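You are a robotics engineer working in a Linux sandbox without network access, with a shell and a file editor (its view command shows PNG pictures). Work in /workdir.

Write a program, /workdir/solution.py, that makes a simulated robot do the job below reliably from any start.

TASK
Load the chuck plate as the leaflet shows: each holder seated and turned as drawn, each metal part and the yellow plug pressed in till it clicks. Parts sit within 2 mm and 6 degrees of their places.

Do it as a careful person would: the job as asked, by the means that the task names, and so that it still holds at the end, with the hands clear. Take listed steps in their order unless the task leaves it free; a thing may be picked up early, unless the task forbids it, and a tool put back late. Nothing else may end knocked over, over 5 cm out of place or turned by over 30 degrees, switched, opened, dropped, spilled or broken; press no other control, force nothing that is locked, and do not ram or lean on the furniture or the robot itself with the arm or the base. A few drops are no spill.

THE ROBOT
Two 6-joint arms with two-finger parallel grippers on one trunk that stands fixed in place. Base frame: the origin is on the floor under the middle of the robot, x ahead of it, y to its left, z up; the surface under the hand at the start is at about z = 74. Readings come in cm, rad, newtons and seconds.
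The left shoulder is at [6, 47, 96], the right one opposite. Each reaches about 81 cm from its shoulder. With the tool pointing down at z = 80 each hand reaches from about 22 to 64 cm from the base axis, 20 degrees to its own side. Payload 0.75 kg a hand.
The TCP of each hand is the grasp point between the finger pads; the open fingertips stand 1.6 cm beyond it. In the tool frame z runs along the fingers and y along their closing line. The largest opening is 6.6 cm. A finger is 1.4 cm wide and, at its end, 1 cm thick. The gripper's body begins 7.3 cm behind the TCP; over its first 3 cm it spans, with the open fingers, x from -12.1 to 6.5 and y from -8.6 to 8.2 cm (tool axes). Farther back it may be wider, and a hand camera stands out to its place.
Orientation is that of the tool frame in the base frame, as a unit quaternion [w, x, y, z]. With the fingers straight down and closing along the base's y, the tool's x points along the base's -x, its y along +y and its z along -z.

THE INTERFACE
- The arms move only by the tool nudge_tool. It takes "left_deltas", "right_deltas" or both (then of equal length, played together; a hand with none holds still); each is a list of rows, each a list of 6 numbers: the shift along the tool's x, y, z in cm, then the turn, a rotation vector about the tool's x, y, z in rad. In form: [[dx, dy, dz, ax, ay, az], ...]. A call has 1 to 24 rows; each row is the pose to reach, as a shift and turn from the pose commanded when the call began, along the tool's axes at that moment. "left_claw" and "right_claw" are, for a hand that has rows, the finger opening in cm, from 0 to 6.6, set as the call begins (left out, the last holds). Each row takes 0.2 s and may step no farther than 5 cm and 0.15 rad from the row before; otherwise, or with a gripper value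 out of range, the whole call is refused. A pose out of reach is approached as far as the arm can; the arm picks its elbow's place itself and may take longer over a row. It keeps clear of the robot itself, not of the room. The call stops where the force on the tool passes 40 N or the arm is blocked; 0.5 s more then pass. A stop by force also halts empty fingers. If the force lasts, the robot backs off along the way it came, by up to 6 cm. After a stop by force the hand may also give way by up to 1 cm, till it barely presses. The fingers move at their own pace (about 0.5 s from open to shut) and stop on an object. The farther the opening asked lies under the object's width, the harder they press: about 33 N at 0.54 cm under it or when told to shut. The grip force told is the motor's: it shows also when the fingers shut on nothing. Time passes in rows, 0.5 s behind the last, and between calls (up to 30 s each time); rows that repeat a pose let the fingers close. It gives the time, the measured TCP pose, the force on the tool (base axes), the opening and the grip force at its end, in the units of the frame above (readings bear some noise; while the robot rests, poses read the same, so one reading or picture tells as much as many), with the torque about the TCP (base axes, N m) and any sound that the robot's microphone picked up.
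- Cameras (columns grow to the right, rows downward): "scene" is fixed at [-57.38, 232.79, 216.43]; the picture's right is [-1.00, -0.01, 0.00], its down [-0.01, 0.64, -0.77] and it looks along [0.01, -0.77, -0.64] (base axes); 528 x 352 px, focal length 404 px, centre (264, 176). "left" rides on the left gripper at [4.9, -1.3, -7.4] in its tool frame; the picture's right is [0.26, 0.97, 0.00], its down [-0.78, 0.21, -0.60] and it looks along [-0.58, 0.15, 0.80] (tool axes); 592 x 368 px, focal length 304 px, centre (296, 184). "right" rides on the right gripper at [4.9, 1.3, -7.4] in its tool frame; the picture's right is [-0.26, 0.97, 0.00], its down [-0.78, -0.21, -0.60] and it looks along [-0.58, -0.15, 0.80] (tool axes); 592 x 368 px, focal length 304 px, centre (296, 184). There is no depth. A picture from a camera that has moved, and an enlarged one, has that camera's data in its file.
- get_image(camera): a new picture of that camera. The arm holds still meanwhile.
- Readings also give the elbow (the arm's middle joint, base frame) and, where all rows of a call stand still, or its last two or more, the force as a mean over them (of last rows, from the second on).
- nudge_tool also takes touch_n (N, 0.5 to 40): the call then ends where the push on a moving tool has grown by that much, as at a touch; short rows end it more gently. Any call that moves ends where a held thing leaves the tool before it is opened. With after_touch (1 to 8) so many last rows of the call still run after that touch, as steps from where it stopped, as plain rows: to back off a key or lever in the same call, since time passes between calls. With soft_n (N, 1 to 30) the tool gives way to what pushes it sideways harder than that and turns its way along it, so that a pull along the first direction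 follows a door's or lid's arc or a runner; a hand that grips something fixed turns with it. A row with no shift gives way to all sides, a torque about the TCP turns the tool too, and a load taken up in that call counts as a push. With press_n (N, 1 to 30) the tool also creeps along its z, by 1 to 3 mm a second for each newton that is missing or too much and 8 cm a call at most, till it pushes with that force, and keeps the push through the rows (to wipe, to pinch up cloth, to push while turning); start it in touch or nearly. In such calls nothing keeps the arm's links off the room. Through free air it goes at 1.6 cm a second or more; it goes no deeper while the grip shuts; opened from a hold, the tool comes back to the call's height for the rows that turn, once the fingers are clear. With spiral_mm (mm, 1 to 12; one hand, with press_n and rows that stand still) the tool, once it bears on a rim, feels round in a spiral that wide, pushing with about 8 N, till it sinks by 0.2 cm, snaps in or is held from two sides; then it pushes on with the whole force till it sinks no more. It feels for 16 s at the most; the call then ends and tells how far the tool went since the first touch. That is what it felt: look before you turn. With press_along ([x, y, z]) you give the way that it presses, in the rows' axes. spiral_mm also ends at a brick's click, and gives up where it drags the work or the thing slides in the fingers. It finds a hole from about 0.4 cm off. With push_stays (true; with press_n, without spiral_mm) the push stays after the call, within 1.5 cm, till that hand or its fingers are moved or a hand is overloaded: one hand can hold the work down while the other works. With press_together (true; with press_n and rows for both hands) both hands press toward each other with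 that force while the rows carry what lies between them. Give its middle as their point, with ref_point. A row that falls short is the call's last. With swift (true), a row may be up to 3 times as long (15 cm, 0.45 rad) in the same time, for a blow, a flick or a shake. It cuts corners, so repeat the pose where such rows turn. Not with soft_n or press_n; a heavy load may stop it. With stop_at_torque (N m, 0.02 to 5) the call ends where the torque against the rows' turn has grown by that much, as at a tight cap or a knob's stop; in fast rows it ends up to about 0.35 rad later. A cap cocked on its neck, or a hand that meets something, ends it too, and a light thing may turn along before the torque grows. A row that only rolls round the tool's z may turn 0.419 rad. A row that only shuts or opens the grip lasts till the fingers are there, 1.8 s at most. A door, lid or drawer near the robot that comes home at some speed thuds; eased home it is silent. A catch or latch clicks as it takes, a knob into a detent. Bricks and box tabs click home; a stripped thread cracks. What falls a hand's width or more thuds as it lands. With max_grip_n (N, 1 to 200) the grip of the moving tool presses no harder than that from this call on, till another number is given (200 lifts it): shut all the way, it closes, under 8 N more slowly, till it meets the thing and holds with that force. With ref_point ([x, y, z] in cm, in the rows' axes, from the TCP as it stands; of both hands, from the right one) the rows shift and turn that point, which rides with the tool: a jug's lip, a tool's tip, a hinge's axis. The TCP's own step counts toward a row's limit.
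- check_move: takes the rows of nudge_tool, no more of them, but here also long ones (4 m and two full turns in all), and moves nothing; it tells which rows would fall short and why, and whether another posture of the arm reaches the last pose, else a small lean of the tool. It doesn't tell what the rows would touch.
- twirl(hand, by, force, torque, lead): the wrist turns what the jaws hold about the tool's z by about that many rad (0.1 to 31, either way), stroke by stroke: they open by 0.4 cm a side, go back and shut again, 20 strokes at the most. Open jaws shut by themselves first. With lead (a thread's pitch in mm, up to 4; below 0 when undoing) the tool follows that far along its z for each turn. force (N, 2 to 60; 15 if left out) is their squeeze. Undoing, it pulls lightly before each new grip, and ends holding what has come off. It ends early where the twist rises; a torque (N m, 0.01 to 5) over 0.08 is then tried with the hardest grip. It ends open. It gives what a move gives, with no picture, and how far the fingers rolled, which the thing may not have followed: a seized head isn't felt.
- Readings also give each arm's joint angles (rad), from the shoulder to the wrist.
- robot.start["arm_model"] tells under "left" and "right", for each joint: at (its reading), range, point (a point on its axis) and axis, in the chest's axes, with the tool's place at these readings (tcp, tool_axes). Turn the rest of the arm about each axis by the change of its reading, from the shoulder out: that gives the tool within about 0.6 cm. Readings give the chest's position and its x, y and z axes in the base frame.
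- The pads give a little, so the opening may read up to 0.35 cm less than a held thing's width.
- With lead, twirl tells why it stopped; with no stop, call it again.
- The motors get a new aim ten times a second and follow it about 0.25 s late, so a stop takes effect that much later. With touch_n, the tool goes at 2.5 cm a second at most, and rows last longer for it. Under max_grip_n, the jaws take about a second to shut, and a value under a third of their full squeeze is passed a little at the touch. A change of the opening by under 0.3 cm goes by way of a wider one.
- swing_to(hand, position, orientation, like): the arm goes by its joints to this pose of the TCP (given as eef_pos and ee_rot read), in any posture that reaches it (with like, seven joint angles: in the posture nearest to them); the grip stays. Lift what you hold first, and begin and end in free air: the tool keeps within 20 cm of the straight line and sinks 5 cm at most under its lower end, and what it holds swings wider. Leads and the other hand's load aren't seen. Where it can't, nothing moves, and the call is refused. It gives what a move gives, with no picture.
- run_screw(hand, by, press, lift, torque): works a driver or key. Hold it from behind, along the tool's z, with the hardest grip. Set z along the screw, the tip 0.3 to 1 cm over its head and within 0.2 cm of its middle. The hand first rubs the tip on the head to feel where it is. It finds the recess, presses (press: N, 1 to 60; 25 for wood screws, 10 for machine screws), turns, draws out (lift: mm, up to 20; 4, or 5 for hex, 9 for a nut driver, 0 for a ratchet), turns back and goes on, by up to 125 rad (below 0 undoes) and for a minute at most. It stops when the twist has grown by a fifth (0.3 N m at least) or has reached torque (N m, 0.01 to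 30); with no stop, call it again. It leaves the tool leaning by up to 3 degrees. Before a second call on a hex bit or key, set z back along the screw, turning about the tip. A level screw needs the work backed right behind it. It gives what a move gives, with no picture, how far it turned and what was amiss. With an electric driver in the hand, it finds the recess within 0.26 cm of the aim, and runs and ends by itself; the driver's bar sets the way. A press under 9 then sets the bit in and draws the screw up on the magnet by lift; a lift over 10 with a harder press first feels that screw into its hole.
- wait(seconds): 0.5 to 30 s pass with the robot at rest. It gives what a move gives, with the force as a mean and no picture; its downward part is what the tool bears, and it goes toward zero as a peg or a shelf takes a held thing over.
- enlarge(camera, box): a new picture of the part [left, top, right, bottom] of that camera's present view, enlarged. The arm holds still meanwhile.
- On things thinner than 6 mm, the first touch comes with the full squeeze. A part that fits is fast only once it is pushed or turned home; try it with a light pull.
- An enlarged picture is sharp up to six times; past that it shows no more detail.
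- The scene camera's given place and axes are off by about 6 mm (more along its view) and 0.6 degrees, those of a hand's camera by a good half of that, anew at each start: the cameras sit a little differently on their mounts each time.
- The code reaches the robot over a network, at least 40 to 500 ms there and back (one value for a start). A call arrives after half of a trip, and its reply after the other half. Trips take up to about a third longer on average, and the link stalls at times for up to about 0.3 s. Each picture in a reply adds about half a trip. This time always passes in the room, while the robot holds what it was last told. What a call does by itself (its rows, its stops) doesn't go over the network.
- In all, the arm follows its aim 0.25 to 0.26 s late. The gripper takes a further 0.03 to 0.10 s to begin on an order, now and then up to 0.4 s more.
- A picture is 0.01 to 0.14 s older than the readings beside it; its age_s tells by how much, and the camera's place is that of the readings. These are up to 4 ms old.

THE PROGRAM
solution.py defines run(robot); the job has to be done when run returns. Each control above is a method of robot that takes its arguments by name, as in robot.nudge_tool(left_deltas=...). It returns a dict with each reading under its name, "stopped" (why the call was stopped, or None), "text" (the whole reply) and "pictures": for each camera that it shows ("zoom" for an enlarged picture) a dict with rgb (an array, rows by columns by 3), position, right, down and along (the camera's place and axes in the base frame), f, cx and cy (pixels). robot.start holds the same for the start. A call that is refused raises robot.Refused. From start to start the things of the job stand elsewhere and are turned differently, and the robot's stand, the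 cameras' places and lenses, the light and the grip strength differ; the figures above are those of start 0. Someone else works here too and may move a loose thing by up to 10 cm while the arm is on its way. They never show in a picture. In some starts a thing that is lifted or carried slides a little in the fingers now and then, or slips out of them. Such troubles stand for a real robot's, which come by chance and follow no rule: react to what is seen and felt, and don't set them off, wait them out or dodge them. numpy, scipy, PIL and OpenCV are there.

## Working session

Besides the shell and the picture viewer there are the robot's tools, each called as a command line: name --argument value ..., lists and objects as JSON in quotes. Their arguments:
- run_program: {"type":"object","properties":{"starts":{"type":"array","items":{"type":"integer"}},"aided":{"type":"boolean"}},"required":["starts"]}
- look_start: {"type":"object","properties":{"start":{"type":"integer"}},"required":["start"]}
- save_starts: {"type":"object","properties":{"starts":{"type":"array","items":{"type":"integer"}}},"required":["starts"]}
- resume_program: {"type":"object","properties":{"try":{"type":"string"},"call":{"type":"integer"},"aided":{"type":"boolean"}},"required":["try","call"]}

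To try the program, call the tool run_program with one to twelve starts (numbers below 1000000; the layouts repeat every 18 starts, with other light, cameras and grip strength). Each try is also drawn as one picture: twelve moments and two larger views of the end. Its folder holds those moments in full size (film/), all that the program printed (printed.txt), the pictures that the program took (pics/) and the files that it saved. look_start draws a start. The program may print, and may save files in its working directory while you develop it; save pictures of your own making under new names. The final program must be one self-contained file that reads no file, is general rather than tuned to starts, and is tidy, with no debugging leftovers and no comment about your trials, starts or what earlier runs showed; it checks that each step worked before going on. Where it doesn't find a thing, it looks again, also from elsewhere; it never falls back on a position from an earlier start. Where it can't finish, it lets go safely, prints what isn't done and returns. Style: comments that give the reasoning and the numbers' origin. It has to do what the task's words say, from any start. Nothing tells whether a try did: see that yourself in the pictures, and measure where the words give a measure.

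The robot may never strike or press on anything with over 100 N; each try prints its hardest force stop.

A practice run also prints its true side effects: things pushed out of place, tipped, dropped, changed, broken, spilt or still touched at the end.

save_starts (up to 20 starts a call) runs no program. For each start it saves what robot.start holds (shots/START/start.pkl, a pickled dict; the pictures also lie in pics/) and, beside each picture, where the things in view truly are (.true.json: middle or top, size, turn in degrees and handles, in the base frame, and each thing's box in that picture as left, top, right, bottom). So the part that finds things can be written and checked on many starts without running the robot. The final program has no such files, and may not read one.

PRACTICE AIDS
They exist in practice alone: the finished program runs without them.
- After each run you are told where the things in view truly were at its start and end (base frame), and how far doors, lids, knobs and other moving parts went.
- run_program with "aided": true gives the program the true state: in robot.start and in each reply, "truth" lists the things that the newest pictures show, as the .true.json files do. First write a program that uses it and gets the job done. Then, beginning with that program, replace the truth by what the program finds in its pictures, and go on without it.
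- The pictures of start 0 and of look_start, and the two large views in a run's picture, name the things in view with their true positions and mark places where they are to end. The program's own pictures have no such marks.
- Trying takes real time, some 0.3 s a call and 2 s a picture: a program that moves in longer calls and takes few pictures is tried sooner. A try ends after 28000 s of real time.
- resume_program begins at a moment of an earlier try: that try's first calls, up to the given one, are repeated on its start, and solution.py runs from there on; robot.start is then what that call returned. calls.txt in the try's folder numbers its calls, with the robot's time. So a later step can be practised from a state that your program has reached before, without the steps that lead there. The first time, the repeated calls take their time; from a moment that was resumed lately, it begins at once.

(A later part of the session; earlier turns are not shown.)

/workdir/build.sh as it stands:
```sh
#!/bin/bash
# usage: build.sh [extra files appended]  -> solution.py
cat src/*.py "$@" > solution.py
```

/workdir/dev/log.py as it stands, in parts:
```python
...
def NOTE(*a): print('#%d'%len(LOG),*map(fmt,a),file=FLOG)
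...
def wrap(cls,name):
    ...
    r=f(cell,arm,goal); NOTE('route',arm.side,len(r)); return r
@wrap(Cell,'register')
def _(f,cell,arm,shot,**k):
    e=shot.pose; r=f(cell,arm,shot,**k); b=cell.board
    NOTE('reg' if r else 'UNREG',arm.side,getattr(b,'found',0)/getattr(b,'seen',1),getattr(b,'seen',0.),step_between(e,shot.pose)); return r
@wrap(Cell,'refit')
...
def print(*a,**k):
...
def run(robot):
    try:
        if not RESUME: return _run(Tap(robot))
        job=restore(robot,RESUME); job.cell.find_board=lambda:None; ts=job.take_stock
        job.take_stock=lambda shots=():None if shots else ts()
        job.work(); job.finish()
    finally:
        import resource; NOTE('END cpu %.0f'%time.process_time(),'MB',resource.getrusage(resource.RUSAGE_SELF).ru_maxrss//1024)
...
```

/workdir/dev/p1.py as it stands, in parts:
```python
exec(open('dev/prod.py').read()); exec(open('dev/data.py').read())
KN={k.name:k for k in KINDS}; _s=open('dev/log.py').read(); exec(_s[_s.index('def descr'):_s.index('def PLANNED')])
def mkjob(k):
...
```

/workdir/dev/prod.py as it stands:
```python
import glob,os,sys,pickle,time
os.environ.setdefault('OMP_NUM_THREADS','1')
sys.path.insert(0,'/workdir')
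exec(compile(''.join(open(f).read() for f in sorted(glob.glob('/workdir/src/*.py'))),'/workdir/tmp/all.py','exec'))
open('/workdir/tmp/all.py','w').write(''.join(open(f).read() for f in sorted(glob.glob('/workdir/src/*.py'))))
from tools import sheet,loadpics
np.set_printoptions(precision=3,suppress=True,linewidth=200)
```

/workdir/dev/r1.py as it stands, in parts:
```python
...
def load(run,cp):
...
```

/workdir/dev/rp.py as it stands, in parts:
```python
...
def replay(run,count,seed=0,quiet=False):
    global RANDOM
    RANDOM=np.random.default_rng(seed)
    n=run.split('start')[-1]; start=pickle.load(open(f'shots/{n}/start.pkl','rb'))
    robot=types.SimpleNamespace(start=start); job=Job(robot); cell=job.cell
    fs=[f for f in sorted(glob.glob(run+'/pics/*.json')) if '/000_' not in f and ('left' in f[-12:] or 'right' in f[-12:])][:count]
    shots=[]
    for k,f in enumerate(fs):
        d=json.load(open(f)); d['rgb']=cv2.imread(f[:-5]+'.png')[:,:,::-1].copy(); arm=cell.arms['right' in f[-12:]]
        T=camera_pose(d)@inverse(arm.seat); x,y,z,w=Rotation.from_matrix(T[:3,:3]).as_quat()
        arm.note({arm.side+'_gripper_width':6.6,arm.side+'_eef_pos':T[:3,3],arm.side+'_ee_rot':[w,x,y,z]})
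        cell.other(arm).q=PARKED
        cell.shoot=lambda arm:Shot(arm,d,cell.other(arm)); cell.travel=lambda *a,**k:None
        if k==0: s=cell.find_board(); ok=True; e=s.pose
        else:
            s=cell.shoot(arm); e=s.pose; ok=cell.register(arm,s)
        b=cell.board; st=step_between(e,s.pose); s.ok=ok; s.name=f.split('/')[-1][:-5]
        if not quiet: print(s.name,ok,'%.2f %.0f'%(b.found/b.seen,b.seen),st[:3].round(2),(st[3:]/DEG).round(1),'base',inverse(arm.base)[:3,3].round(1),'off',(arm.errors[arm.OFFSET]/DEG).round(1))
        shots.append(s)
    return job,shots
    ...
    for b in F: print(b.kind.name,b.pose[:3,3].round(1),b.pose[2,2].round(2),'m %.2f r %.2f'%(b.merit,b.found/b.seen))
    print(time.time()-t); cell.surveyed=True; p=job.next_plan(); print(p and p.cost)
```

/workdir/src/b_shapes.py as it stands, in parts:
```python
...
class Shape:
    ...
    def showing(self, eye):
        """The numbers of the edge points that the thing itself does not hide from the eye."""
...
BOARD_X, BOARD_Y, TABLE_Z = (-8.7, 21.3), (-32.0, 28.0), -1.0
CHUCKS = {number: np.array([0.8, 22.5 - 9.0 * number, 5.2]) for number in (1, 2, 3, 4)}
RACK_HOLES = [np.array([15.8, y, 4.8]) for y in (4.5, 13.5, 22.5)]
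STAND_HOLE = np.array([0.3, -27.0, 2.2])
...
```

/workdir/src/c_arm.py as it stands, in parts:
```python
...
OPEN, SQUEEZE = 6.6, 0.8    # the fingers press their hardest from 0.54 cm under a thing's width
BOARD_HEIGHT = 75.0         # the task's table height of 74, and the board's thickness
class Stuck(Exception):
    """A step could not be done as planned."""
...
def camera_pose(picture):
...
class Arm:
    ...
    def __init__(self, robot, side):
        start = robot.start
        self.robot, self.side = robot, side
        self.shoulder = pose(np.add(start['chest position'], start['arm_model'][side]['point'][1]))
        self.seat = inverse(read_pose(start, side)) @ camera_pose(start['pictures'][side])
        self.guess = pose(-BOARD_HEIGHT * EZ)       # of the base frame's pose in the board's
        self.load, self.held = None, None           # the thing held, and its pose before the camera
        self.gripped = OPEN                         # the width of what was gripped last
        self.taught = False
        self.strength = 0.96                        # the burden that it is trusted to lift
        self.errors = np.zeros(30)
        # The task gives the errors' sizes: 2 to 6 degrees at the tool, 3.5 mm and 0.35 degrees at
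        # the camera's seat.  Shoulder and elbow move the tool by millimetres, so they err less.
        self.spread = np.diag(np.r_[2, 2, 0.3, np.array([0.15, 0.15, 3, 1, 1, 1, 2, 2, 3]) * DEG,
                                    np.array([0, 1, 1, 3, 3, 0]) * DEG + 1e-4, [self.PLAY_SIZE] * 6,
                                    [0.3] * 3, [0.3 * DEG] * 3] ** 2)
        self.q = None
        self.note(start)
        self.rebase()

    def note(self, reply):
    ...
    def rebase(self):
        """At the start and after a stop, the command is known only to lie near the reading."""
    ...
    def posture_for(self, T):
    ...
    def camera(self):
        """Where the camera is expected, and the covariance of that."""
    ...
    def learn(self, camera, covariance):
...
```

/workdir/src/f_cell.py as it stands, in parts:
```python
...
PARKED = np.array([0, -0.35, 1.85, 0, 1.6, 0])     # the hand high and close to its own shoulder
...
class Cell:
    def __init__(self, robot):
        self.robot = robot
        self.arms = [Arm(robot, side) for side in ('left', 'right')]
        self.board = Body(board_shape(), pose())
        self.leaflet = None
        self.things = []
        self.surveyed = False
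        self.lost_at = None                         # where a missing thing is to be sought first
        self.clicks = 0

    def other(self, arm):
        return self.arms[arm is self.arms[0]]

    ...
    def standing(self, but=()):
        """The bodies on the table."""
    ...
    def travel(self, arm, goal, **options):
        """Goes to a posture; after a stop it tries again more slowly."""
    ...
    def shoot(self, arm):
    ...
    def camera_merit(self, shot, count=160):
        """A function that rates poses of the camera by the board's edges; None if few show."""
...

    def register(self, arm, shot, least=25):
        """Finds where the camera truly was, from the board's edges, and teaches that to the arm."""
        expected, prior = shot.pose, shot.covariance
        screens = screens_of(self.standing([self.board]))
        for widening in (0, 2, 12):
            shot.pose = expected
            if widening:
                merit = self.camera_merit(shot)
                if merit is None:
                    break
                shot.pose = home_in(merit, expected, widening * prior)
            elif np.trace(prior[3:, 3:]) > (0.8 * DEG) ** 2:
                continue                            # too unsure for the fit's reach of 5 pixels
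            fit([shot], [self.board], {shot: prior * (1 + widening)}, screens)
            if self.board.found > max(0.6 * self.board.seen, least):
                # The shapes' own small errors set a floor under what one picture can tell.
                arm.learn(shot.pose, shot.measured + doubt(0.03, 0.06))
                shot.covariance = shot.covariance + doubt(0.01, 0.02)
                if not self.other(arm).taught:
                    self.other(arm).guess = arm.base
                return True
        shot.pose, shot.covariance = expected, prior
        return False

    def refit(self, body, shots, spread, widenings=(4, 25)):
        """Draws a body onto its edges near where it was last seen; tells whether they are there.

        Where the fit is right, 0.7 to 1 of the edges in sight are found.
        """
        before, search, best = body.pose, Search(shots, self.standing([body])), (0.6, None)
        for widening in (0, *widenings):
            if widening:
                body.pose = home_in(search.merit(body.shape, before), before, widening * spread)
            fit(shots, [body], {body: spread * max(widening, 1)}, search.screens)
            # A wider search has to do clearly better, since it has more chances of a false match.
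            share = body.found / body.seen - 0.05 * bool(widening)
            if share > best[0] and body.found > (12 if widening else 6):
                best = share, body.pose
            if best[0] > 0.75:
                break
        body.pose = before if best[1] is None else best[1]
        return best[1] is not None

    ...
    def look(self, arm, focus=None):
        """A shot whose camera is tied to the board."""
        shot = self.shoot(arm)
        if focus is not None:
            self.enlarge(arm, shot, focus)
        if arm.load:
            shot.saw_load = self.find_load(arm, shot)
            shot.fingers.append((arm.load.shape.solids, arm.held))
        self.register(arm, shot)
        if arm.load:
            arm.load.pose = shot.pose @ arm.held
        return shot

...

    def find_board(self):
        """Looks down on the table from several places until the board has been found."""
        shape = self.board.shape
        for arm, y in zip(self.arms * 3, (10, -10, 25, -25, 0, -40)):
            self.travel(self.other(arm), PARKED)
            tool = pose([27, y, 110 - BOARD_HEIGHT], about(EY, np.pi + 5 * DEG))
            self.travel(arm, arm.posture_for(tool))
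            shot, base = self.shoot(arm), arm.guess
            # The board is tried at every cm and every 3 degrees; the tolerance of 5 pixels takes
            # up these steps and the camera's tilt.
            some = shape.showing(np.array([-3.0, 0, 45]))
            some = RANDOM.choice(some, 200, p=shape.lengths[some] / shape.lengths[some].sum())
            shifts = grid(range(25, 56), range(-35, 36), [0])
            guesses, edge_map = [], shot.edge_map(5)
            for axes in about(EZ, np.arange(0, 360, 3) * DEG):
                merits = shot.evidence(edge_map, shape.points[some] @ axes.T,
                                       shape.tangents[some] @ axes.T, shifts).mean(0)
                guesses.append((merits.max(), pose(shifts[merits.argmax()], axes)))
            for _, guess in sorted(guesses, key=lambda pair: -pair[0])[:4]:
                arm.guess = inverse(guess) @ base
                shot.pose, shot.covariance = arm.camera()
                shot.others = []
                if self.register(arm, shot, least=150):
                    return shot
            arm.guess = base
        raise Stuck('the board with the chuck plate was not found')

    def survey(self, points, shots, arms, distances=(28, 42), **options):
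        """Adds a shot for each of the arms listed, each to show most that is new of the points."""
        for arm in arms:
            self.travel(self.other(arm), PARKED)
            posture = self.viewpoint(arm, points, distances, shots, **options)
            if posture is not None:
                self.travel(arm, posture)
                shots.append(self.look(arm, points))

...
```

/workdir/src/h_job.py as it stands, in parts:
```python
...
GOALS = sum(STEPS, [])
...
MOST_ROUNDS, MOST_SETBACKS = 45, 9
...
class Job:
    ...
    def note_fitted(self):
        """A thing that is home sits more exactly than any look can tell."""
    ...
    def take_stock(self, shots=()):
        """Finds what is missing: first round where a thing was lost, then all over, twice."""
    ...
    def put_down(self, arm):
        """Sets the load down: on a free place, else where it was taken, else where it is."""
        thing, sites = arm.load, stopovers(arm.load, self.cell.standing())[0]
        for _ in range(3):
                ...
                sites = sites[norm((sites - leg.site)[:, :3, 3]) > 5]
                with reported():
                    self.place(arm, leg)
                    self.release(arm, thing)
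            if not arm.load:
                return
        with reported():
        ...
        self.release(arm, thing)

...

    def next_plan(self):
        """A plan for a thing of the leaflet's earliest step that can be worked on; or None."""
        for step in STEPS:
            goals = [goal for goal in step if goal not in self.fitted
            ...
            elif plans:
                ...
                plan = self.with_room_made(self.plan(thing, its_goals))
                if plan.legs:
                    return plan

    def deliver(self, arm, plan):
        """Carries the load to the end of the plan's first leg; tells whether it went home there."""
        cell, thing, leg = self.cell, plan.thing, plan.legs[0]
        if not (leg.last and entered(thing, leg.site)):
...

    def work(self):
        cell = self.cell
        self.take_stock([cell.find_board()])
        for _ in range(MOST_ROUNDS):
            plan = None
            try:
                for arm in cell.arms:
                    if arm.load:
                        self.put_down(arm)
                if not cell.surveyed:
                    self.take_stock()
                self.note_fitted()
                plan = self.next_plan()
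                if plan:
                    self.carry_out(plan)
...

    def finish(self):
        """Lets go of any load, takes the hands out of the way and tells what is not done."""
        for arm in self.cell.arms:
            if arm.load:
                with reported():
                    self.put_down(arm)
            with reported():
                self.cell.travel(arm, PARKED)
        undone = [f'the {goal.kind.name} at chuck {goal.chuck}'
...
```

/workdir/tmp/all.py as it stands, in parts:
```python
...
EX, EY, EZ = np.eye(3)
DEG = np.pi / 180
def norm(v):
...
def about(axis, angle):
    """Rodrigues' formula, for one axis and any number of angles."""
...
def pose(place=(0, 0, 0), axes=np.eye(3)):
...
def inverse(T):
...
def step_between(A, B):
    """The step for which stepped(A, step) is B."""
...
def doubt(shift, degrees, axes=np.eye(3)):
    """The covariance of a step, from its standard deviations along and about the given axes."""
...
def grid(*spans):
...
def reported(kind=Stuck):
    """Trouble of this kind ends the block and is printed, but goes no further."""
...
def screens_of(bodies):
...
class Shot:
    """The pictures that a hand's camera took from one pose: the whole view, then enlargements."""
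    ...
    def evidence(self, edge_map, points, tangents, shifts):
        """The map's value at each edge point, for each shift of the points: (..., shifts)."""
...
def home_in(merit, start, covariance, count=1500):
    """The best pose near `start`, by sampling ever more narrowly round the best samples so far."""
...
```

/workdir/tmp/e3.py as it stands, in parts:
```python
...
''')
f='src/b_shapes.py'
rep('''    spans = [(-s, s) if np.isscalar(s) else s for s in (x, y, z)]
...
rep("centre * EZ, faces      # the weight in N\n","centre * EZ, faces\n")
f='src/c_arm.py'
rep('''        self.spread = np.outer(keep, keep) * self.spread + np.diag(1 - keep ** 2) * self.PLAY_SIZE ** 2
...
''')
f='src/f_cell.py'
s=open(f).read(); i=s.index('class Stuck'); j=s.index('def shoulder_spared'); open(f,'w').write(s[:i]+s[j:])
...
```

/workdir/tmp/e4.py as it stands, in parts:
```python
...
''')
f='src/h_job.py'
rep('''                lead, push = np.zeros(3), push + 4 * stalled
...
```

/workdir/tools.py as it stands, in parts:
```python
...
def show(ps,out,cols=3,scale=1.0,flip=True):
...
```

```bash
cd /workdir && grep -E "PLAN|PRINT" runs/037_start106/trace.txt | cut -c1-170 | head -20; cp -r src tmp/src_bak8; python dev/fb.py runs/037_start99 runs/039_start111 runs/037_start102
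```

```text
#69 PLAN lder 4.4 [l5.0 10>10 b0.88>0.83 e1.09>1.29@1,14]
#101 PLAN lder 54.2 [l1.6 DRAG[ 0.   0.  -2.9] 34>34 b0.83>0.67 e0.62>1.56@25,32L; l5.0 31>30 b0.93>0.77 e1.16>1.40@0,25L; l5.0 30>60 b0.66>0.85 e1.93>1.42@16,22U; l5.6 2
#106 PRINT the holder is not where it was
#119 PLAN lder 53.3 [l1.6 DRAG[ 0.   0.  -2.6] 36>36 b0.83>0.73 e0.63>1.32@28,29L; l5.0 41>40 b0.98>0.69 e0.90>1.97@3,25L; l5.0 20>70 b0.85>0.85 e1.06>1.43@16,22U; l5.6 2
#133 PLAN lder 33.4 [l5.0 MK[0.  0.2 1.8] 35>34 b0.98>0.68 e0.99>2.01@3,25L; l5.0 20>70 b0.86>0.85 e1.06>1.43@16,22U; l5.6 20>20 b0.88>0.93 e1.21>0.98@1,4]
#143 PLAN lder 27.9 [l5.0 HELD[-0.  -0.   1.9] 30>33 b0.99>0.78 e0.74>1.36@0,25L; l5.0 30>60 b0.66>0.85 e1.93>1.42@16,22U; l5.6 20>20 b0.88>0.93 e1.21>0.98@1,4]
#160 PLAN lder 18.2 [l5.0 29>60 b0.67>0.85 e1.91>1.42@16,22U; l5.6 20>20 b0.88>0.93 e1.21>0.98@1,4]
#199 PLAN lder 5.7 [l5.6 20>20 b0.88>0.93 e1.20>0.98@1,4]
#233 PLAN comb 19.8 [r4.9 DRAG[-0.7  0.  -0.2] 19>19 b0.80>0.73 e0.76>1.19@27,-20L; r4.9 20>20 b1.06>0.86 e1.16>1.55@12,-20]
#238 PRINT things have moved near the brass comb
#238 PLAN comb 18.8 [r4.9 DRAG[-0.7  0.  -0.2] 21>21 b0.78>0.72 e0.87>1.27@27,-20L; r4.9 21>20 b1.06>0.86 e1.17>1.55@12,-20]
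#240 PRINT things have moved near the brass comb
#240 PLAN lder 38.7 [r5.5 DRAG[-1.9 -2.   2.2] 41>41 b0.81>0.80 e0.86>0.73@24,-4L; r5.6 30>30 b0.97>0.86 e0.93>1.15@18,-17L; r5.6 40>50 b0.85>0.76 e1.24>1.26@1,-14]
#253 PLAN lder 24.0 [r5.6 30>30 b0.97>0.86 e0.92>1.15@18,-17L; r5.6 40>50 b0.84>0.76 e1.24>1.26@1,-14]
#281 PLAN lder 8.6 [r5.6 40>50 b0.84>0.76 e1.24>1.26@1,-14]
#314 PLAN comb 24.2 [r4.9 DRAG[-0.7  0.  -1.8] 8>8 b0.78>0.78 e0.82>0.77@28,-30L; r4.9 29>60 b1.04>0.81 e1.09>1.96@1,4]
#329 PLAN comb 13.8 [r4.9 39>50 b1.03>0.82 e1.16>1.89@1,4]
#364 PLAN lock 4.8 [r2.5 20>20 b0.80>0.88 e1.24>1.09@1,14]
#394 PLAN unch 4.1 [r2.5 1>0 b0.71>0.67 e1.93>1.88@1,-14]
#422 PLAN plug 6.6 [r2.2 1>0 b0.67>0.59 e1.39>1.65@1,-4]
037_start99 0.17@36,-4 0.16@36,-3 0.15@35,-3 | *0.95 y0 d4.4 |*0.95 y1 d4.7 |*0.89 y-9 d4.4
039_start111 0.17@35,-6 0.14@35,3 0.13@35,-6 | *0.92 y-4 d1.9 |*0.64 y5 d1.9 |*0.79 y-13 d1.9
037_start102 0.20@37,-4 0.18@37,-4 0.16@38,-4 | *0.93 y-5 d2.9 |*0.94 y-5 d10.9 |*0.80 y-14 d2.9
```

```bash
cd /workdir && python - <<'E'
import re
def sub(path,old,new):
    s=open(path).read(); assert s.count(old)==1,(path,s.count(old),old[:60]); open(path,'w').write(s.replace(old,new))

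# arm: what is learnt can be dropped
sub('src/c_arm.py','''        self.guess = pose(-BOARD_HEIGHT * EZ)       # of the base frame's pose in the board's
        self.load, self.held = None, None           # the thing held, and its pose before the camera
        self.gripped = OPEN                         # the width of what was gripped last
        self.taught = False
''','''        self.load, self.held = None, None           # the thing held, and its pose before the camera
        self.gripped = OPEN                         # the width of what was gripped last
        self.q = None
        self.unlearn()
        self.note(start)
        self.rebase()

    def unlearn(self):
        self.guess = pose(-BOARD_HEIGHT * EZ)       # of the base frame's pose in the board's
        self.taught = False
''')
sub('src/c_arm.py','''                                    [0.3] * 3, [0.3 * DEG] * 3] ** 2)
        self.q = None
        self.note(start)
        self.rebase()
''','''                                    [0.3] * 3, [0.3 * DEG] * 3] ** 2)
''')

sub('src/b_shapes.py','''CHUCKS = {number: np.array([0.8, 22.5 - 9.0 * number, 5.2]) for number in (1, 2, 3, 4)}
''','''PITCH = 9.0                                 # of the chucks, and of the rack's holes
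CHUCKS = {number: np.array([0.8, (2.5 - number) * PITCH, 5.2]) for number in (1, 2, 3, 4)}
''')

sub('src/f_cell.py','''        self.clicks = 0

''','''        self.clicks = 0
        self.lookouts = itertools.cycle(zip(self.arms * 3, (10, -10, 25, -25, 0, -40)))

''')
s=open('src/f_cell.py').read()
a=s.index('    def register(self, arm, shot, least=25):'); b=s.index('    def refit(self')
s=s[:a]+'''    def locate(self, shot, least=25):
        """Finds where a shot's camera truly was, if at least so many cm of the board's edges show.

        A right fit finds 0.75 to 1 of the edges in sight, and 0.6 where unknown things hide some.
        """
        expected, prior = shot.pose, shot.covariance
        screens, best = screens_of(self.standing([self.board])), (0, expected, prior, None)
        # Beyond the fit's reach of 5 pixels it takes a search, which may need a second go.
        sure = np.trace(prior[3:, 3:]) < (0.8 * DEG) ** 2
        for widening, enough in ((0, 0.6) if sure else (2, 0.8), (2, 0.6), (12, 0.6)):
            shot.pose = expected
            if widening:
                merit = self.camera_merit(shot)
                if merit is None:
                    break
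                shot.pose = home_in(merit, expected, widening * prior)
            fit([shot], [self.board], {shot: prior * (1 + widening)}, screens)
            share = self.board.found / self.board.seen
            if share > max(best[0], 0.6) and self.board.found > least:
                best = share, shot.pose, shot.covariance, shot.measured
            if best[0] > enough:
                break
        share, shot.pose, shot.covariance, shot.measured = best
        return share > 0

    def teach(self, arm, shot):
        # The shapes' own small errors set a floor under what one picture can tell.
        arm.learn(shot.pose, shot.measured + doubt(0.03, 0.06))
        shot.covariance = shot.covariance + doubt(0.01, 0.02)
        if not self.other(arm).taught:
            self.other(arm).guess = arm.base

'''+s[b:]
s=s.replace('''        self.register(arm, shot)
        if arm.load:
            arm.load.pose''','''        if self.locate(shot):
            self.teach(arm, shot)
        if arm.load:
            arm.load.pose''')
a=s.index('    def find_board(self):'); b=s.index('    def survey(self')
s=s[:a]+'''    def forget(self):
        """Drops all that has been learnt and found, except for what stands in the chucks."""
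        for arm in self.arms:
            arm.unlearn()
        self.leaflet, self.surveyed, self.lost_at = None, False, None
        self.things = [thing for thing in self.things for top in CHUCKS.values()
                       if norm((thing.pose[:3, 3] - top)[:2]) < 2]

    def board_guesses(self, shot):
        """The likeliest poses of the board, out of one at every cm and every 3 degrees.  The
        tolerance of 5 pixels takes up these steps and the camera's tilt.
        """
        shape, shifts = self.board.shape, grid(range(25, 56), range(-35, 36), [0])
        some = shape.showing(np.array([-3.0, 0, 45]))
        some = RANDOM.choice(some, 200, p=shape.lengths[some] / shape.lengths[some].sum())
        guesses, edge_map = [], shot.edge_map(5)
        for axes in about(EZ, np.arange(0, 360, 3) * DEG):
            merits = shot.evidence(edge_map, shape.points[some] @ axes.T,
                                   shape.tangents[some] @ axes.T, shifts).mean(0)
            guesses.append((merits.max(), pose(shifts[merits.argmax()], axes)))
        return [guess for _, guess in sorted(guesses, key=lambda pair: -pair[0])[:4]]

    def count_chucks(self, shot):
        """A view that is a chuck or two off fits most edges too.  So the camera is tried at each
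        such place and left at the best; tells what share of the edges is found from there.
        """
        def share(camera):
            shot.pose = camera
            fit([shot], [self.board], {shot: doubt(0.3, 0.5)}, screens_of(self.things))
            return self.board.found / max(self.board.seen, 200)

        return share(max(pose(np.outer(np.arange(-2, 3), PITCH * EY)) @ shot.pose, key=share))

    def find_board(self):
        """Begins afresh: looks down on the table from several places until the board is found."""
        # From above, a right fit finds 0.85 or more; with each look that fails, less has to do.
        for enough, (arm, y) in zip(np.linspace(0.82, 0.67, 6), self.lookouts):
            self.travel(self.other(arm), PARKED)
            tool = arm.base @ pose([27, y, 110], about(EY, np.pi + 5 * DEG))
            self.travel(arm, arm.posture_for(tool))
            self.forget()
            shot, base = self.shoot(arm), arm.guess
            shot.others = []
            for guess in self.board_guesses(shot):
                arm.guess = inverse(guess) @ base
                shot.pose, shot.covariance = arm.camera()
                if self.locate(shot, least=150) and self.count_chucks(shot) > enough:
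                    # The camera's place is read far better than its tilt, which misled the guess.
                    arm.guess = pose((shot.pose - arm.camera()[0])[:3, 3] * [1, 1, 0]) @ arm.guess
                    self.teach(arm, shot)
                    return shot
            arm.guess = base
        raise Stuck('the board with the chuck plate was not found')

'''+s[b:]
open('src/f_cell.py','w').write(s)
E
cat > dev/fb2.py <<'E'
# the whole find_board on the first pictures of runs; prints the shares of the aliases and the base found
exec(open('dev/prod.py').read())
import json,types
seeds=range(int(sys.argv[1]))
for run in sys.argv[2:]:
    n=int(run.split('start')[-1]); start=pickle.load(open(f'shots/{n%18}/start.pkl','rb'))
    fs=[f for f in sorted(glob.glob(run+'/pics/*_left.json')) if '/000_' not in f]
    if not fs: continue
    f=fs[0]; d=json.load(open(f)); d['rgb']=cv2.imread(f[:-5]+'.png')[:,:,::-1].copy(); out=[]
    for seed in seeds:
        RANDOM=np.random.default_rng(seed); t=time.process_time()
        cell=Cell(types.SimpleNamespace(start=start)); arm=cell.arms[0]
        T=camera_pose(d)@inverse(arm.seat); x,y,z,w=Rotation.from_matrix(T[:3,:3]).as_quat()
        arm.note({'left_gripper_width':6.6,'left_eef_pos':T[:3,3],'left_ee_rot':[w,x,y,z]}); cell.arms[1].q=PARKED
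        cell.shoot=lambda arm:Shot(arm,d,cell.other(arm)); cell.travel=lambda *a,**k:None; cell.lookouts=iter([(arm,10)])
        L=[]; _fit=fit; cc=cell.count_chucks
        def count(shot):
            global fit
            L.append([])
            def fit(*a,**k): _fit(*a,**k); L[-1].append(cell.board.found/max(cell.board.seen,200))
            try: return cc(shot)
            finally: fit=_fit
        cell.count_chucks=count
        try:
            cell.find_board(); v=sorted(L[-1][:5])[::-1]
            out.append('%d:%d %.2f/%.2f (%.1f,%.1f)'%(len(L),np.argmax(L[-1][:5])-2,v[0],v[1],*inverse(arm.base)[:2,3]))
        except Stuck: out.append('FAIL '+str(np.round([max(l) for l in L],2)))
    print(run[5:],' | '.join(out),'%.0fs'%(time.process_time()-t),flush=True)
E
nproc; (python dev/fb2.py 3 runs/039_* runs/037_* > tmp/fb_a.txt 2>&1 &  python dev/fb2.py 3 runs/038_* runs/036_* > tmp/fb_b.txt 2>&1; wait); cat tmp/fb_a.txt tmp/fb_b.txt
```

```text
2
039_start108 1:0 0.90/0.74 (34.9,4.7) | 1:0 0.90/0.74 (34.9,4.7) | 1:0 0.90/0.74 (34.9,4.7) 4s
039_start109 1:0 0.86/0.63 (33.7,4.1) | 1:0 0.86/0.63 (33.7,4.1) | 1:0 0.86/0.63 (33.7,4.1) 3s
039_start110 1:0 0.90/0.74 (34.9,0.1) | 1:0 0.90/0.73 (34.9,0.1) | 1:0 0.90/0.74 (34.9,0.1) 3s
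039_start111 1:0 0.92/0.79 (36.0,-3.9) | 1:0 0.92/0.79 (36.0,-3.9) | 1:0 0.92/0.79 (36.0,-3.9) 3s
039_start112 1:0 0.90/0.70 (34.1,13.9) | 1:0 0.90/0.70 (34.1,13.9) | 1:0 0.90/0.70 (34.1,13.9) 3s
039_start113 1:0 0.88/0.74 (35.8,-4.9) | 1:0 0.88/0.74 (35.2,-5.2) | 1:0 0.88/0.74 (35.2,-5.2) 3s
039_start114 1:0 0.95/0.77 (41.1,10.6) | 1:0 0.95/0.77 (41.1,10.6) | 1:0 0.95/0.77 (41.1,10.6) 4s
037_start100 1:0 0.91/0.78 (41.3,-9.4) | 1:0 0.91/0.78 (40.5,-9.9) | 1:0 0.92/0.78 (41.3,-9.4) 4s
037_start102 1:0 0.93/0.81 (34.2,-5.3) | 1:0 0.93/0.80 (34.2,-5.3) | 1:0 0.93/0.81 (34.2,-5.3) 4s
037_start106 1:0 0.91/0.78 (35.7,-10.0) | 1:0 0.91/0.79 (35.0,-10.3) | 1:0 0.91/0.79 (35.7,-10.0) 3s
037_start94 1:0 0.84/0.65 (34.4,13.9) | 1:0 0.83/0.65 (34.3,13.9) | 1:0 0.84/0.66 (34.3,13.9) 3s
037_start96 1:0 0.93/0.74 (41.2,9.8) | 1:0 0.93/0.74 (41.2,9.8) | 1:0 0.93/0.75 (41.2,9.8) 3s
037_start98 1:0 0.96/0.85 (34.2,-5.2) | 1:0 0.96/0.85 (34.2,-5.2) | 1:0 0.96/0.85 (34.2,-5.2) 3s
037_start99 1:0 0.95/0.88 (35.3,0.5) | 1:0 0.95/0.88 (35.3,0.5) | 1:0 0.95/0.88 (35.3,0.5) 3s
038_start101 1:0 0.87/0.76 (34.2,-5.3) | 1:0 0.87/0.75 (34.2,-5.3) | 1:0 0.87/0.76 (34.2,-5.3) 4s
038_start103 1:0 0.90/0.79 (35.4,-9.4) | 1:0 0.90/0.78 (35.4,-9.4) | 1:0 0.90/0.79 (35.4,-9.4) 3s
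038_start104 1:0 0.94/0.79 (36.8,-4.3) | 1:0 0.93/0.79 (36.8,-4.3) | 1:0 0.94/0.79 (36.8,-4.3) 3s
038_start107 1:0 0.93/0.80 (34.5,-5.9) | 1:0 0.93/0.80 (34.5,-5.9) | 1:0 0.93/0.80 (33.9,-6.2) 3s
038_start90 1:0 0.84/0.68 (35.1,4.6) | 1:0 0.84/0.68 (35.1,4.5) | 1:0 0.84/0.68 (35.1,4.5) 3s
038_start95 1:0 0.87/0.77 (35.4,-5.1) | 1:0 0.87/0.77 (35.4,-5.1) | 1:0 0.87/0.77 (35.4,-5.1) 4s
038_start97 1:0 0.90/0.76 (38.0,-2.6) | 1:0 0.90/0.76 (38.0,-2.6) | 1:0 0.90/0.76 (38.0,-2.6) 4s
036_start73 1:0 0.88/0.69 (33.3,4.0) | 1:0 0.88/0.69 (33.3,4.0) | 1:0 0.88/0.69 (33.3,4.0) 4s
036_start74 1:0 0.94/0.78 (35.0,-0.6) | 1:0 0.94/0.78 (35.0,-0.6) | 1:0 0.94/0.77 (35.0,-0.6) 3s
036_start78 1:0 0.92/0.74 (41.2,9.9) | 1:0 0.92/0.74 (41.2,9.9) | 1:0 0.92/0.74 (41.2,10.4) 3s
036_start80 1:0 0.86/0.75 (33.8,-5.5) | 1:0 0.87/0.75 (32.6,-6.0) | 1:0 0.87/0.75 (32.6,-6.0) 3s
036_start81 1:0 0.96/0.89 (36.0,0.6) | 1:0 0.96/0.89 (36.0,0.6) | 1:0 0.96/0.89 (36.0,0.6) 3s
036_start83 1:0 0.95/0.82 (34.4,-5.7) | 1:0 0.94/0.82 (34.4,-5.7) | 1:0 0.95/0.82 (34.4,-5.7) 3s
036_start85 1:0 0.89/0.77 (35.7,-9.4) | 1:0 0.89/0.77 (35.7,-9.4) | 1:0 0.89/0.77 (34.9,-9.7) 4s
```

```bash
cd /workdir && sed -e "s/        cell.count_chucks=count/        cell.count_chucks=count; bg=cell.board_guesses; cell.board_guesses=lambda s:[g@pose(EY*(9,-9)[seed]) for g in bg(s)]/" dev/fb2.py > tmp/fb3.py && (python tmp/fb3.py 2 runs/039_* runs/037_* > tmp/fb_a.txt 2>&1 &  python tmp/fb3.py 2 runs/038_* runs/036_* > tmp/fb_b.txt 2>&1; wait); cat tmp/fb_a.txt tmp/fb_b.txt
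```

```text
039_start108 1:0 0.90/0.74 (34.9,4.7) | 1:0 0.90/0.74 (34.9,4.7) 4s
039_start109 1:0 0.85/0.64 (33.7,4.1) | 1:0 0.86/0.63 (33.7,4.1) 3s
039_start110 1:0 0.90/0.73 (34.9,0.1) | 1:0 0.90/0.73 (34.9,0.1) 3s
039_start111 1:1 0.92/0.79 (36.0,-3.9) | 1:-1 0.92/0.79 (36.0,-3.9) 4s
039_start112 1:0 0.89/0.70 (34.1,13.9) | 1:-1 0.89/0.70 (34.1,13.9) 4s
039_start113 1:0 0.88/0.74 (35.8,-4.9) | 1:0 0.88/0.74 (35.2,-5.2) 3s
039_start114 1:0 0.95/0.76 (41.1,10.6) | 1:0 0.95/0.77 (41.2,10.6) 3s
037_start100 1:0 0.92/0.78 (41.3,-9.4) | 1:0 0.92/0.78 (40.5,-10.0) 3s
037_start102 1:1 0.93/0.81 (34.2,-5.3) | 1:0 0.93/0.81 (34.2,-5.3) 3s
037_start106 1:1 0.91/0.79 (35.8,-10.0) | 1:0 0.91/0.79 (35.0,-10.3) 3s
037_start94 1:0 0.84/0.66 (34.2,14.1) | 1:-1 0.84/0.65 (34.2,14.0) 6s
037_start96 1:0 0.93/0.74 (41.2,9.8) | 1:0 0.93/0.74 (41.2,9.8) 3s
037_start98 1:0 0.97/0.85 (34.2,-5.2) | 1:-1 0.96/0.84 (34.1,-5.1) 2s
037_start99 1:0 0.95/0.88 (35.3,0.5) | 1:-1 0.95/0.88 (35.3,0.5) 3s
038_start101 1:0 0.87/0.76 (34.2,-5.3) | 1:-1 0.87/0.75 (34.2,-5.3) 4s
038_start103 1:1 0.90/0.79 (35.4,-9.4) | 1:0 0.90/0.79 (35.3,-9.4) 3s
038_start104 1:0 0.94/0.79 (36.8,-4.3) | 1:0 0.93/0.79 (36.8,-4.3) 3s
038_start107 1:1 0.93/0.80 (34.5,-5.9) | 1:0 0.93/0.80 (34.5,-5.9) 4s
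038_start90 1:0 0.84/0.69 (35.1,4.6) | 1:0 0.84/0.68 (35.1,4.6) 3s
038_start95 1:1 0.87/0.77 (35.4,-5.1) | 1:-1 0.87/0.77 (35.4,-5.1) 4s
038_start97 1:0 0.90/0.76 (38.0,-2.6) | 1:-1 0.90/0.76 (38.0,-2.6) 4s
036_start73 1:0 0.88/0.69 (33.3,4.0) | 1:0 0.88/0.69 (33.3,4.0) 3s
036_start74 1:0 0.94/0.78 (35.0,-0.6) | 1:0 0.94/0.78 (35.0,-0.6) 3s
036_start78 1:1 0.92/0.74 (41.1,10.0) | 1:0 0.86/0.75 (41.2,9.3) 3s
036_start80 1:0 0.87/0.75 (33.8,-5.5) | 1:-1 0.86/0.74 (32.6,-5.9) 5s
036_start81 1:0 0.96/0.89 (36.0,0.6) | 1:-1 0.96/0.89 (36.0,0.6) 3s
036_start83 1:1 0.95/0.82 (34.4,-5.6) | 1:0 0.95/0.82 (34.4,-5.7) 3s
036_start85 1:0 0.89/0.77 (35.7,-9.4) | 1:0 0.89/0.77 (35.7,-9.4) 3s
```

```bash
cd /workdir && python - <<'E'
def sub(path,old,new):
    s=open(path).read(); assert s.count(old)==1,(path,s.count(old),old[:60]); open(path,'w').write(s.replace(old,new))
sub('src/h_job.py','''    def next_plan(self):
        """A plan for a thing of the leaflet's earliest step that can be worked on; or None."""
''','''    def next_plan(self, in_order):
        """A plan for a thing of the leaflet's earliest step that can be worked on; or None."""
''')
sub('src/h_job.py','''                if plan.legs:
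                    return plan

    def deliver''','''                if plan.legs:
                    return plan
            if in_order and not all(goal in self.fitted for goal in step):
                return None

    def deliver''')
sub('src/h_job.py','''    def work(self):
        cell = self.cell
        self.take_stock([cell.find_board()])
        for _ in range(MOST_ROUNDS):
            plan = None
            try:
                for arm in cell.arms:
                    if arm.load:
                        self.put_down(arm)
                if not cell.surveyed:
                    self.take_stock()
                self.note_fitted()
                plan = self.next_plan()
''','''    def free_hands(self):
        for arm in self.cell.arms:
            if arm.load:
                self.put_down(arm)

    def work(self, in_order):
        """One go at the job, from the first look till nothing more can be done."""
        cell, self.banned, self.setbacks = self.cell, [], collections.Counter()
        self.free_hands()
        self.take_stock([cell.find_board()])
        for _ in range(MOST_ROUNDS):
            plan = None
            try:
                self.free_hands()
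                if not cell.surveyed:
                    self.take_stock()
                self.note_fitted()
                plan = self.next_plan(in_order)
''')
sub('src/h_job.py','''        for arm in self.cell.arms:
            if arm.load:
                with reported():
                    self.put_down(arm)
            with reported():
''','''        with reported():
            self.free_hands()
        for arm in self.cell.arms:
            with reported():
''')
sub('src/h_job.py','''        with reported():
            job.work()
    finally:
        job.finish()''','''        # Where a go ends short, something may have been seen or learnt wrongly, so the next one
        # begins afresh.  Only the last leaves out steps, to do at least what can be done.
        for in_order in (True, True, False):
            if len(job.fitted) < len(GOALS):
                with reported():
                    job.work(in_order)
    finally:
        job.finish()''')
sub('dev/log.py','''@wrap(Cell,'register')
def _(f,cell,arm,shot,**k):
    e=shot.pose; r=f(cell,arm,shot,**k); b=cell.board
    NOTE('reg' if r else 'UNREG',arm.side,''','''@wrap(Cell,'count_chucks')
def _(f,cell,shot):
    e=shot.pose; r=f(cell,shot); NOTE('CHUCKS',r,step_between(e,shot.pose)); return r
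@wrap(Job,'work')
def _(f,job,*a):
    NOTE('WORK',*a); f(job,*a)
@wrap(Cell,'shoot')
def _(f,cell,arm):
    s=f(cell,arm); s.side=arm.side; return s
@wrap(Cell,'locate')
def _(f,cell,shot,**k):
    e=shot.pose; r=f(cell,shot,**k); b=cell.board
    NOTE('reg' if r else 'UNREG',shot.side,''')
sub('dev/log.py','job.work(); job.finish()','job.work(True); job.finish()')
sub('dev/rp.py','ok=cell.register(arm,s)','ok=cell.locate(s); ok and cell.teach(arm,s)')
sub('dev/rp.py','job.next_plan()','job.next_plan(True)')
E
grep -n "register\|next_plan" dev/*.py src/*.py | cut -c1-120; tail -c 200 src/h_job.py | cat -A | tail -3; python dev/rp.py runs/039_start111 25 | tail -14; cat dev/p1.py dev/pl.py
```

```text
dev/data.py:7:    s.others=[(S,T) for S,T in zip((PALM_SOLIDS,FOREARM_SOLIDS,FINGER_SOLIDS,FINGER_SOLIDS),d['others'])];
dev/fb.py:23:        ok=cell.register(arm,shot,least=150); out.append('%s%.2f y%.0f d%.1f'%('*' if ok else ' ',cell.boar
dev/p1.py:17:        p=job.next_plan()
dev/p6.py:7:    p=job.next_plan(); a,Gr,w,site,last=p.legs[-1]; T=site@Gr; n=cell.arms.index(a)
dev/rp.py:29:    print(time.time()-t); cell.surveyed=True; p=job.next_plan(True); print(p and p.cost)
dev/v1.py:5:    print(k,P[:2],len(T),[int(s.registered) for s in shots],[ (c.round(0),y) for n,c,y,t in T if n=='leaflet
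dev/x1.py:9:        for s in shots[1:]: print(s.registered,np.round(getattr(s,'quality',0),2),s.pose[:3,3])
dev/y0.py:31:    s.others=s.others+[(th.shape.solids,th.pose)]; cell.register(other,s); s.others.pop()
src/h_job.py:325:    def next_plan(self, in_order):
src/h_job.py:427:                plan = self.next_plan(in_order)
                    job.work(in_order)$
    finally:$
        job.finish()$
090_right True 0.88 240 [ 0.02  0.05 -0.13] [-0.2 -0.2  0. ] base [36.1 -5.2 75.5] off [ 0.  -0.4 -0.1 -0.8 -0.5 -0.9]
093_right True 0.91 616 [0.   0.01 0.01] [ 0.1  0.1 -0.1] base [36.1 -5.2 75.5] off [ 0.  -0.4 -0.1 -0.8 -0.5 -0.9]
095_right True 0.86 268 [ 0.07 -0.03 -0.04] [ 0.1  0.2 -0.1] base [36.1 -5.2 75.5] off [ 0.  -0.4 -0.1 -0.8 -0.5 -0.9]
098_right True 0.90 461 [-0.01  0.01 -0.02] [-0.1  0.1  0.1] base [36.1 -5.2 75.5] off [ 0.  -0.3 -0.1 -0.8 -0.5 -0.9]
leaflet [31.323  4.42  -0.743]
plug [  9.3 -23.6   2.1] 1.0 m 0.47 r 0.71
brass comb [ -6.8 -31.    3.3] 1.0 m 0.39 r 0.85
dovetail punch [ 23.6 -25.2   2.9] 1.0 m 0.40 r 0.80
holder [23.3 -8.6  4. ] 1.0 m 0.33 r 0.81
holder [22.8 27.4  4. ] 1.0 m 0.34 r 0.82
holder [11.8 11.2  5.3] 1.0 m 0.31 r 0.84
slit block [ 12.8 -12.4   5.1] 1.0 m 0.47 r 0.93
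128.14947366714478
4.435328
exec(open('dev/prod.py').read()); exec(open('dev/data.py').read())
KN={k.name:k for k in KINDS}; _s=open('dev/log.py').read(); exec(_s[_s.index('def descr'):_s.index('def PLANNED')])
def mkjob(k):
    L,X=pickle.load(open(f'/workdir/runs/{RUNS.get(k,"010")}_start{k}/log.pkl','rb'))
    class R: start=X['start']
    job=Job(R); cell=job.cell; F,Lp,P=pickle.load(open(f'tmp/found{k}.pkl','rb'))
    for a,(g,e,s) in zip(cell.arms,X['arms']): a.guess,a.errors,a.spread=g,e,s; a.q=PARKED.copy()
    cell.leaflet=Body(leaflet_shape(),Lp); cell.things=[Body(KN[n].shape,p,KN[n]) for n,p in F]; cell.surveyed=True
    for b in cell.things:
        if b.kind is SLIT_BLOCK and k in(0,2,4,9,15): b.pose=b.pose@pose(axes=about(EX,np.pi))
    return job
def mkcell(k): return mkjob(k).cell
def setq(a,q): a.q=q-a.joint_errors(q,a.errors); a.q=q-a.joint_errors(a.q,a.errors)
def simulate(job,routes=True):
    cell=job.cell; out=[]
    for n in range(30):
        p=job.next_plan()
        if not p: break
        a,G,w,use,site,last=p.legs[0]; th=p.thing; msg=descr(p)
        if routes and use!=DRAG:
          try:
            setq(cell.other(a),PARKED); a.opening=opening_for(w); cell.route(a,a.posture_for(drawn_back(th.pose@G,BACK_OFF)))
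            a.load,a.opening,a.held=th,w,inverse(a.eye)@inverse(G); path=a.posture_for(raised(th.pose@G,np.linspace(0,LIFT,12)))
            if burden(path[0],a.weight)>a.strength: path=shoulder_spared(path)
            setq(a,path[-1]); t=time.time(); legs=cell.route(a,a.posture_for(raised(site,mouth_of(th.kind,site)+2.8)@G))
            if len(legs)>3 or time.time()-t>3: msg+=' R%d/%.0fs/room%.1f'%(len(legs),time.time()-t,cell.room(a,np.vstack(legs)).min())
          except Stuck as e: msg+=' NOROUTE(%s)'%('loaded' if a.load else 'empty')
          a.load=None; setq(a,a.posture_for(drawn_back(site@G,BACK_OFF))); 
        th.pose=site; job.reached|={g for g in sum(STEPS,[]) if g.holds(th)}; job.note_fitted()
        if p.cost>7 or 'R' in msg: out.append(msg)
    return len(job.fitted),out
if __name__=='__main__':
  for k in map(int,sys.argv[1:]):
    job=mkjob(k); t=time.time(); n,out=simulate(job)
    print(k,'done',n,'t%.0f'%(time.time()-t),'\n    '.join(['']+out),flush=True)
exec(open('dev/prod.py').read())
import re
for run in sys.argv[1:]:
    if not os.path.exists(run+'/trace.txt'): continue
    L=open(run+'/trace.txt').read().split('\n'); idx=[k for k,l in enumerate(L) if 'PLAN plug' in l and 'HELD' not in l]
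    if not idx: continue
    tail=L[idx[-1]:]; cp=[l for l in tail if 'CHECKPOINT' in l]
    if not cp: continue
    side=re.search(r'\[([lr])',tail[0]).group(1); D=pickle.load(open(run+'/cp_%s.pkl'%cp[0].split()[0][1:],'rb'))
    a=Arm.__new__(Arm); a.__dict__.update(D['arms'][side=='r'][0]); T=drawn_back(a.tool,-BACK_OFF)
    sinks=[(l.split()[2],re.findall(r'-?\d+\.\d+',l.split('[')[1])[2]) for l in tail if ' sink ' in l]
    # clearance of the punch and the comb from the palm at the goal
    g=[float(gaps(carry(inverse(T)@G.pose,skin(G.kind.shape.pieces,0.3)),[(PALM_SOLIDS,pose())])) for G in STEPS[1][1:]]
    print(run[5:].ljust(13),side,'cam az %4.0f'%(np.arctan2(T[1,0],T[0,0])/DEG),'z',T[:2,2].round(2),'gap comb %.1f punch %.1f'%tuple(g),'last',sinks[-1],'fails',sum('plug has not' in l for l in L))
```

```bash
cd /workdir && python dev/pl.py runs/035_* runs/036_* runs/037_* runs/038_* runs/040_* 2>&1 | cut -c1-200
```

```text
035_start72   r cam az   90 z [0.01 0.  ] gap comb 1.2 punch 1.1 last ('12', '-0.14') fails 0
035_start76   l cam az -120 z [-0.07 -0.18] gap comb 0.3 punch 1.6 last ('8', '0.03') fails 0
035_start77   r cam az   90 z [-0.03 -0.01] gap comb 1.3 punch 1.4 last ('16', '-0.05') fails 0
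035_start79   r cam az   88 z [0.01 0.  ] gap comb 1.0 punch 0.9 last ('16', '-0.16') fails 0
035_start82   r cam az   91 z [-0.    0.01] gap comb 0.9 punch 1.0 last ('16', '-0.12') fails 0
035_start86   r cam az   90 z [-0.   -0.01] gap comb 1.2 punch 1.0 last ('12', '-0.06') fails 0
036_start73   r cam az   90 z [-0.01 -0.01] gap comb 1.2 punch 1.0 last ('16', '-0.17') fails 0
036_start74   r cam az  180 z [0.68 0.01] gap comb 0.3 punch 1.1 last ('20', '-0.21') fails 0
036_start78   r cam az  179 z [0.79 0.02] gap comb 1.4 punch 2.1 last ('12', '-0.17') fails 0
036_start80   r cam az  179 z [0.64 0.02] gap comb 0.0 punch 0.9 last ('16', '-0.19') fails 0
036_start81   r cam az   92 z [ 0.01 -0.  ] gap comb 1.0 punch 1.2 last ('16', '-0.05') fails 0
036_start83   r cam az   92 z [-0.01 -0.02] gap comb 1.1 punch 0.6 last ('16', '-0.14') fails 0
036_start85   r cam az   90 z [-0.   -0.01] gap comb 1.1 punch 0.9 last ('8', '-0.07') fails 0
037_start100  r cam az   90 z [ 0.01 -0.01] gap comb 1.1 punch 0.9 last ('24', '-0.21') fails 0
037_start102  r cam az  179 z [ 0.66 -0.01] gap comb 0.3 punch 1.3 last ('16', '-0.22') fails 0
037_start106  r cam az   88 z [ 0.01 -0.01] gap comb 1.0 punch 0.8 last ('20', '-0.18') fails 0
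037_start94   r cam az -180 z [0.67 0.02] gap comb 0.7 punch 1.1 last ('16', '-0.26') fails 0
037_start96   r cam az    0 z [ 0.61 -0.01] gap comb 0.3 punch 0.8 last ('4', '0.23') fails 0
037_start98   r cam az   90 z [0. 0.] gap comb 1.2 punch 0.9 last ('8', '-0.00') fails 1
037_start99   r cam az   90 z [ 0.   -0.01] gap comb 1.1 punch 1.0 last ('16', '-0.07') fails 0
038_start101  r cam az   90 z [-0.01 -0.01] gap comb 1.2 punch 0.8 last ('12', '-0.12') fails 0
038_start103  r cam az   94 z [0.02 0.01] gap comb 0.6 punch 0.7 last ('12', '-0.08') fails 0
038_start104  r cam az   90 z [0.02 0.  ] gap comb 1.1 punch 1.0 last ('12', '-0.11') fails 0
038_start107  r cam az  -59 z [ 0.08 -0.17] gap comb 0.2 punch 1.4 last ('12', '-0.00') fails 0
038_start90   r cam az   95 z [-0.  0.] gap comb 1.0 punch 0.9 last ('12', '-0.12') fails 0
038_start95   r cam az   90 z [ 0.01 -0.01] gap comb 1.3 punch 0.8 last ('12', '-0.12') fails 0
038_start97   r cam az   90 z [-0.01  0.  ] gap comb 1.1 punch 0.9 last ('16', '-0.10') fails 0
040_start109  r cam az   90 z [ 0.03 -0.  ] gap comb 1.1 punch 1.0 last ('16', '-0.12') fails 0
040_start111  r cam az   90 z [-0.03 -0.01] gap comb 1.3 punch 1.0 last ('16', '-0.14') fails 0
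```

```bash
cd /workdir && sed -i 's/job.next_plan()/job.next_plan(True)/' dev/p1.py && cat > tmp/force.py <<'E'
class Restart(Exception): pass
CUTS=[2,5]
@wrap(Job,'place')
def _(f,job,arm,leg):
    if CUTS and len(job.fitted)==CUTS[0]:
        CUTS.pop(0); print('FORCED RESTART'); raise Restart
    return f(job,arm,leg)
@wrap(Job,'work')
def _(f,job,*a):
    try: f(job,*a)
    except Restart: pass
E
./build.sh dev/log.py tmp/force.py && python -c "import ast;ast.parse(open('solution.py').read())"; awk 'length>100{print FILENAME": "FNR}' src/*.py
```

```text
(no output)
```

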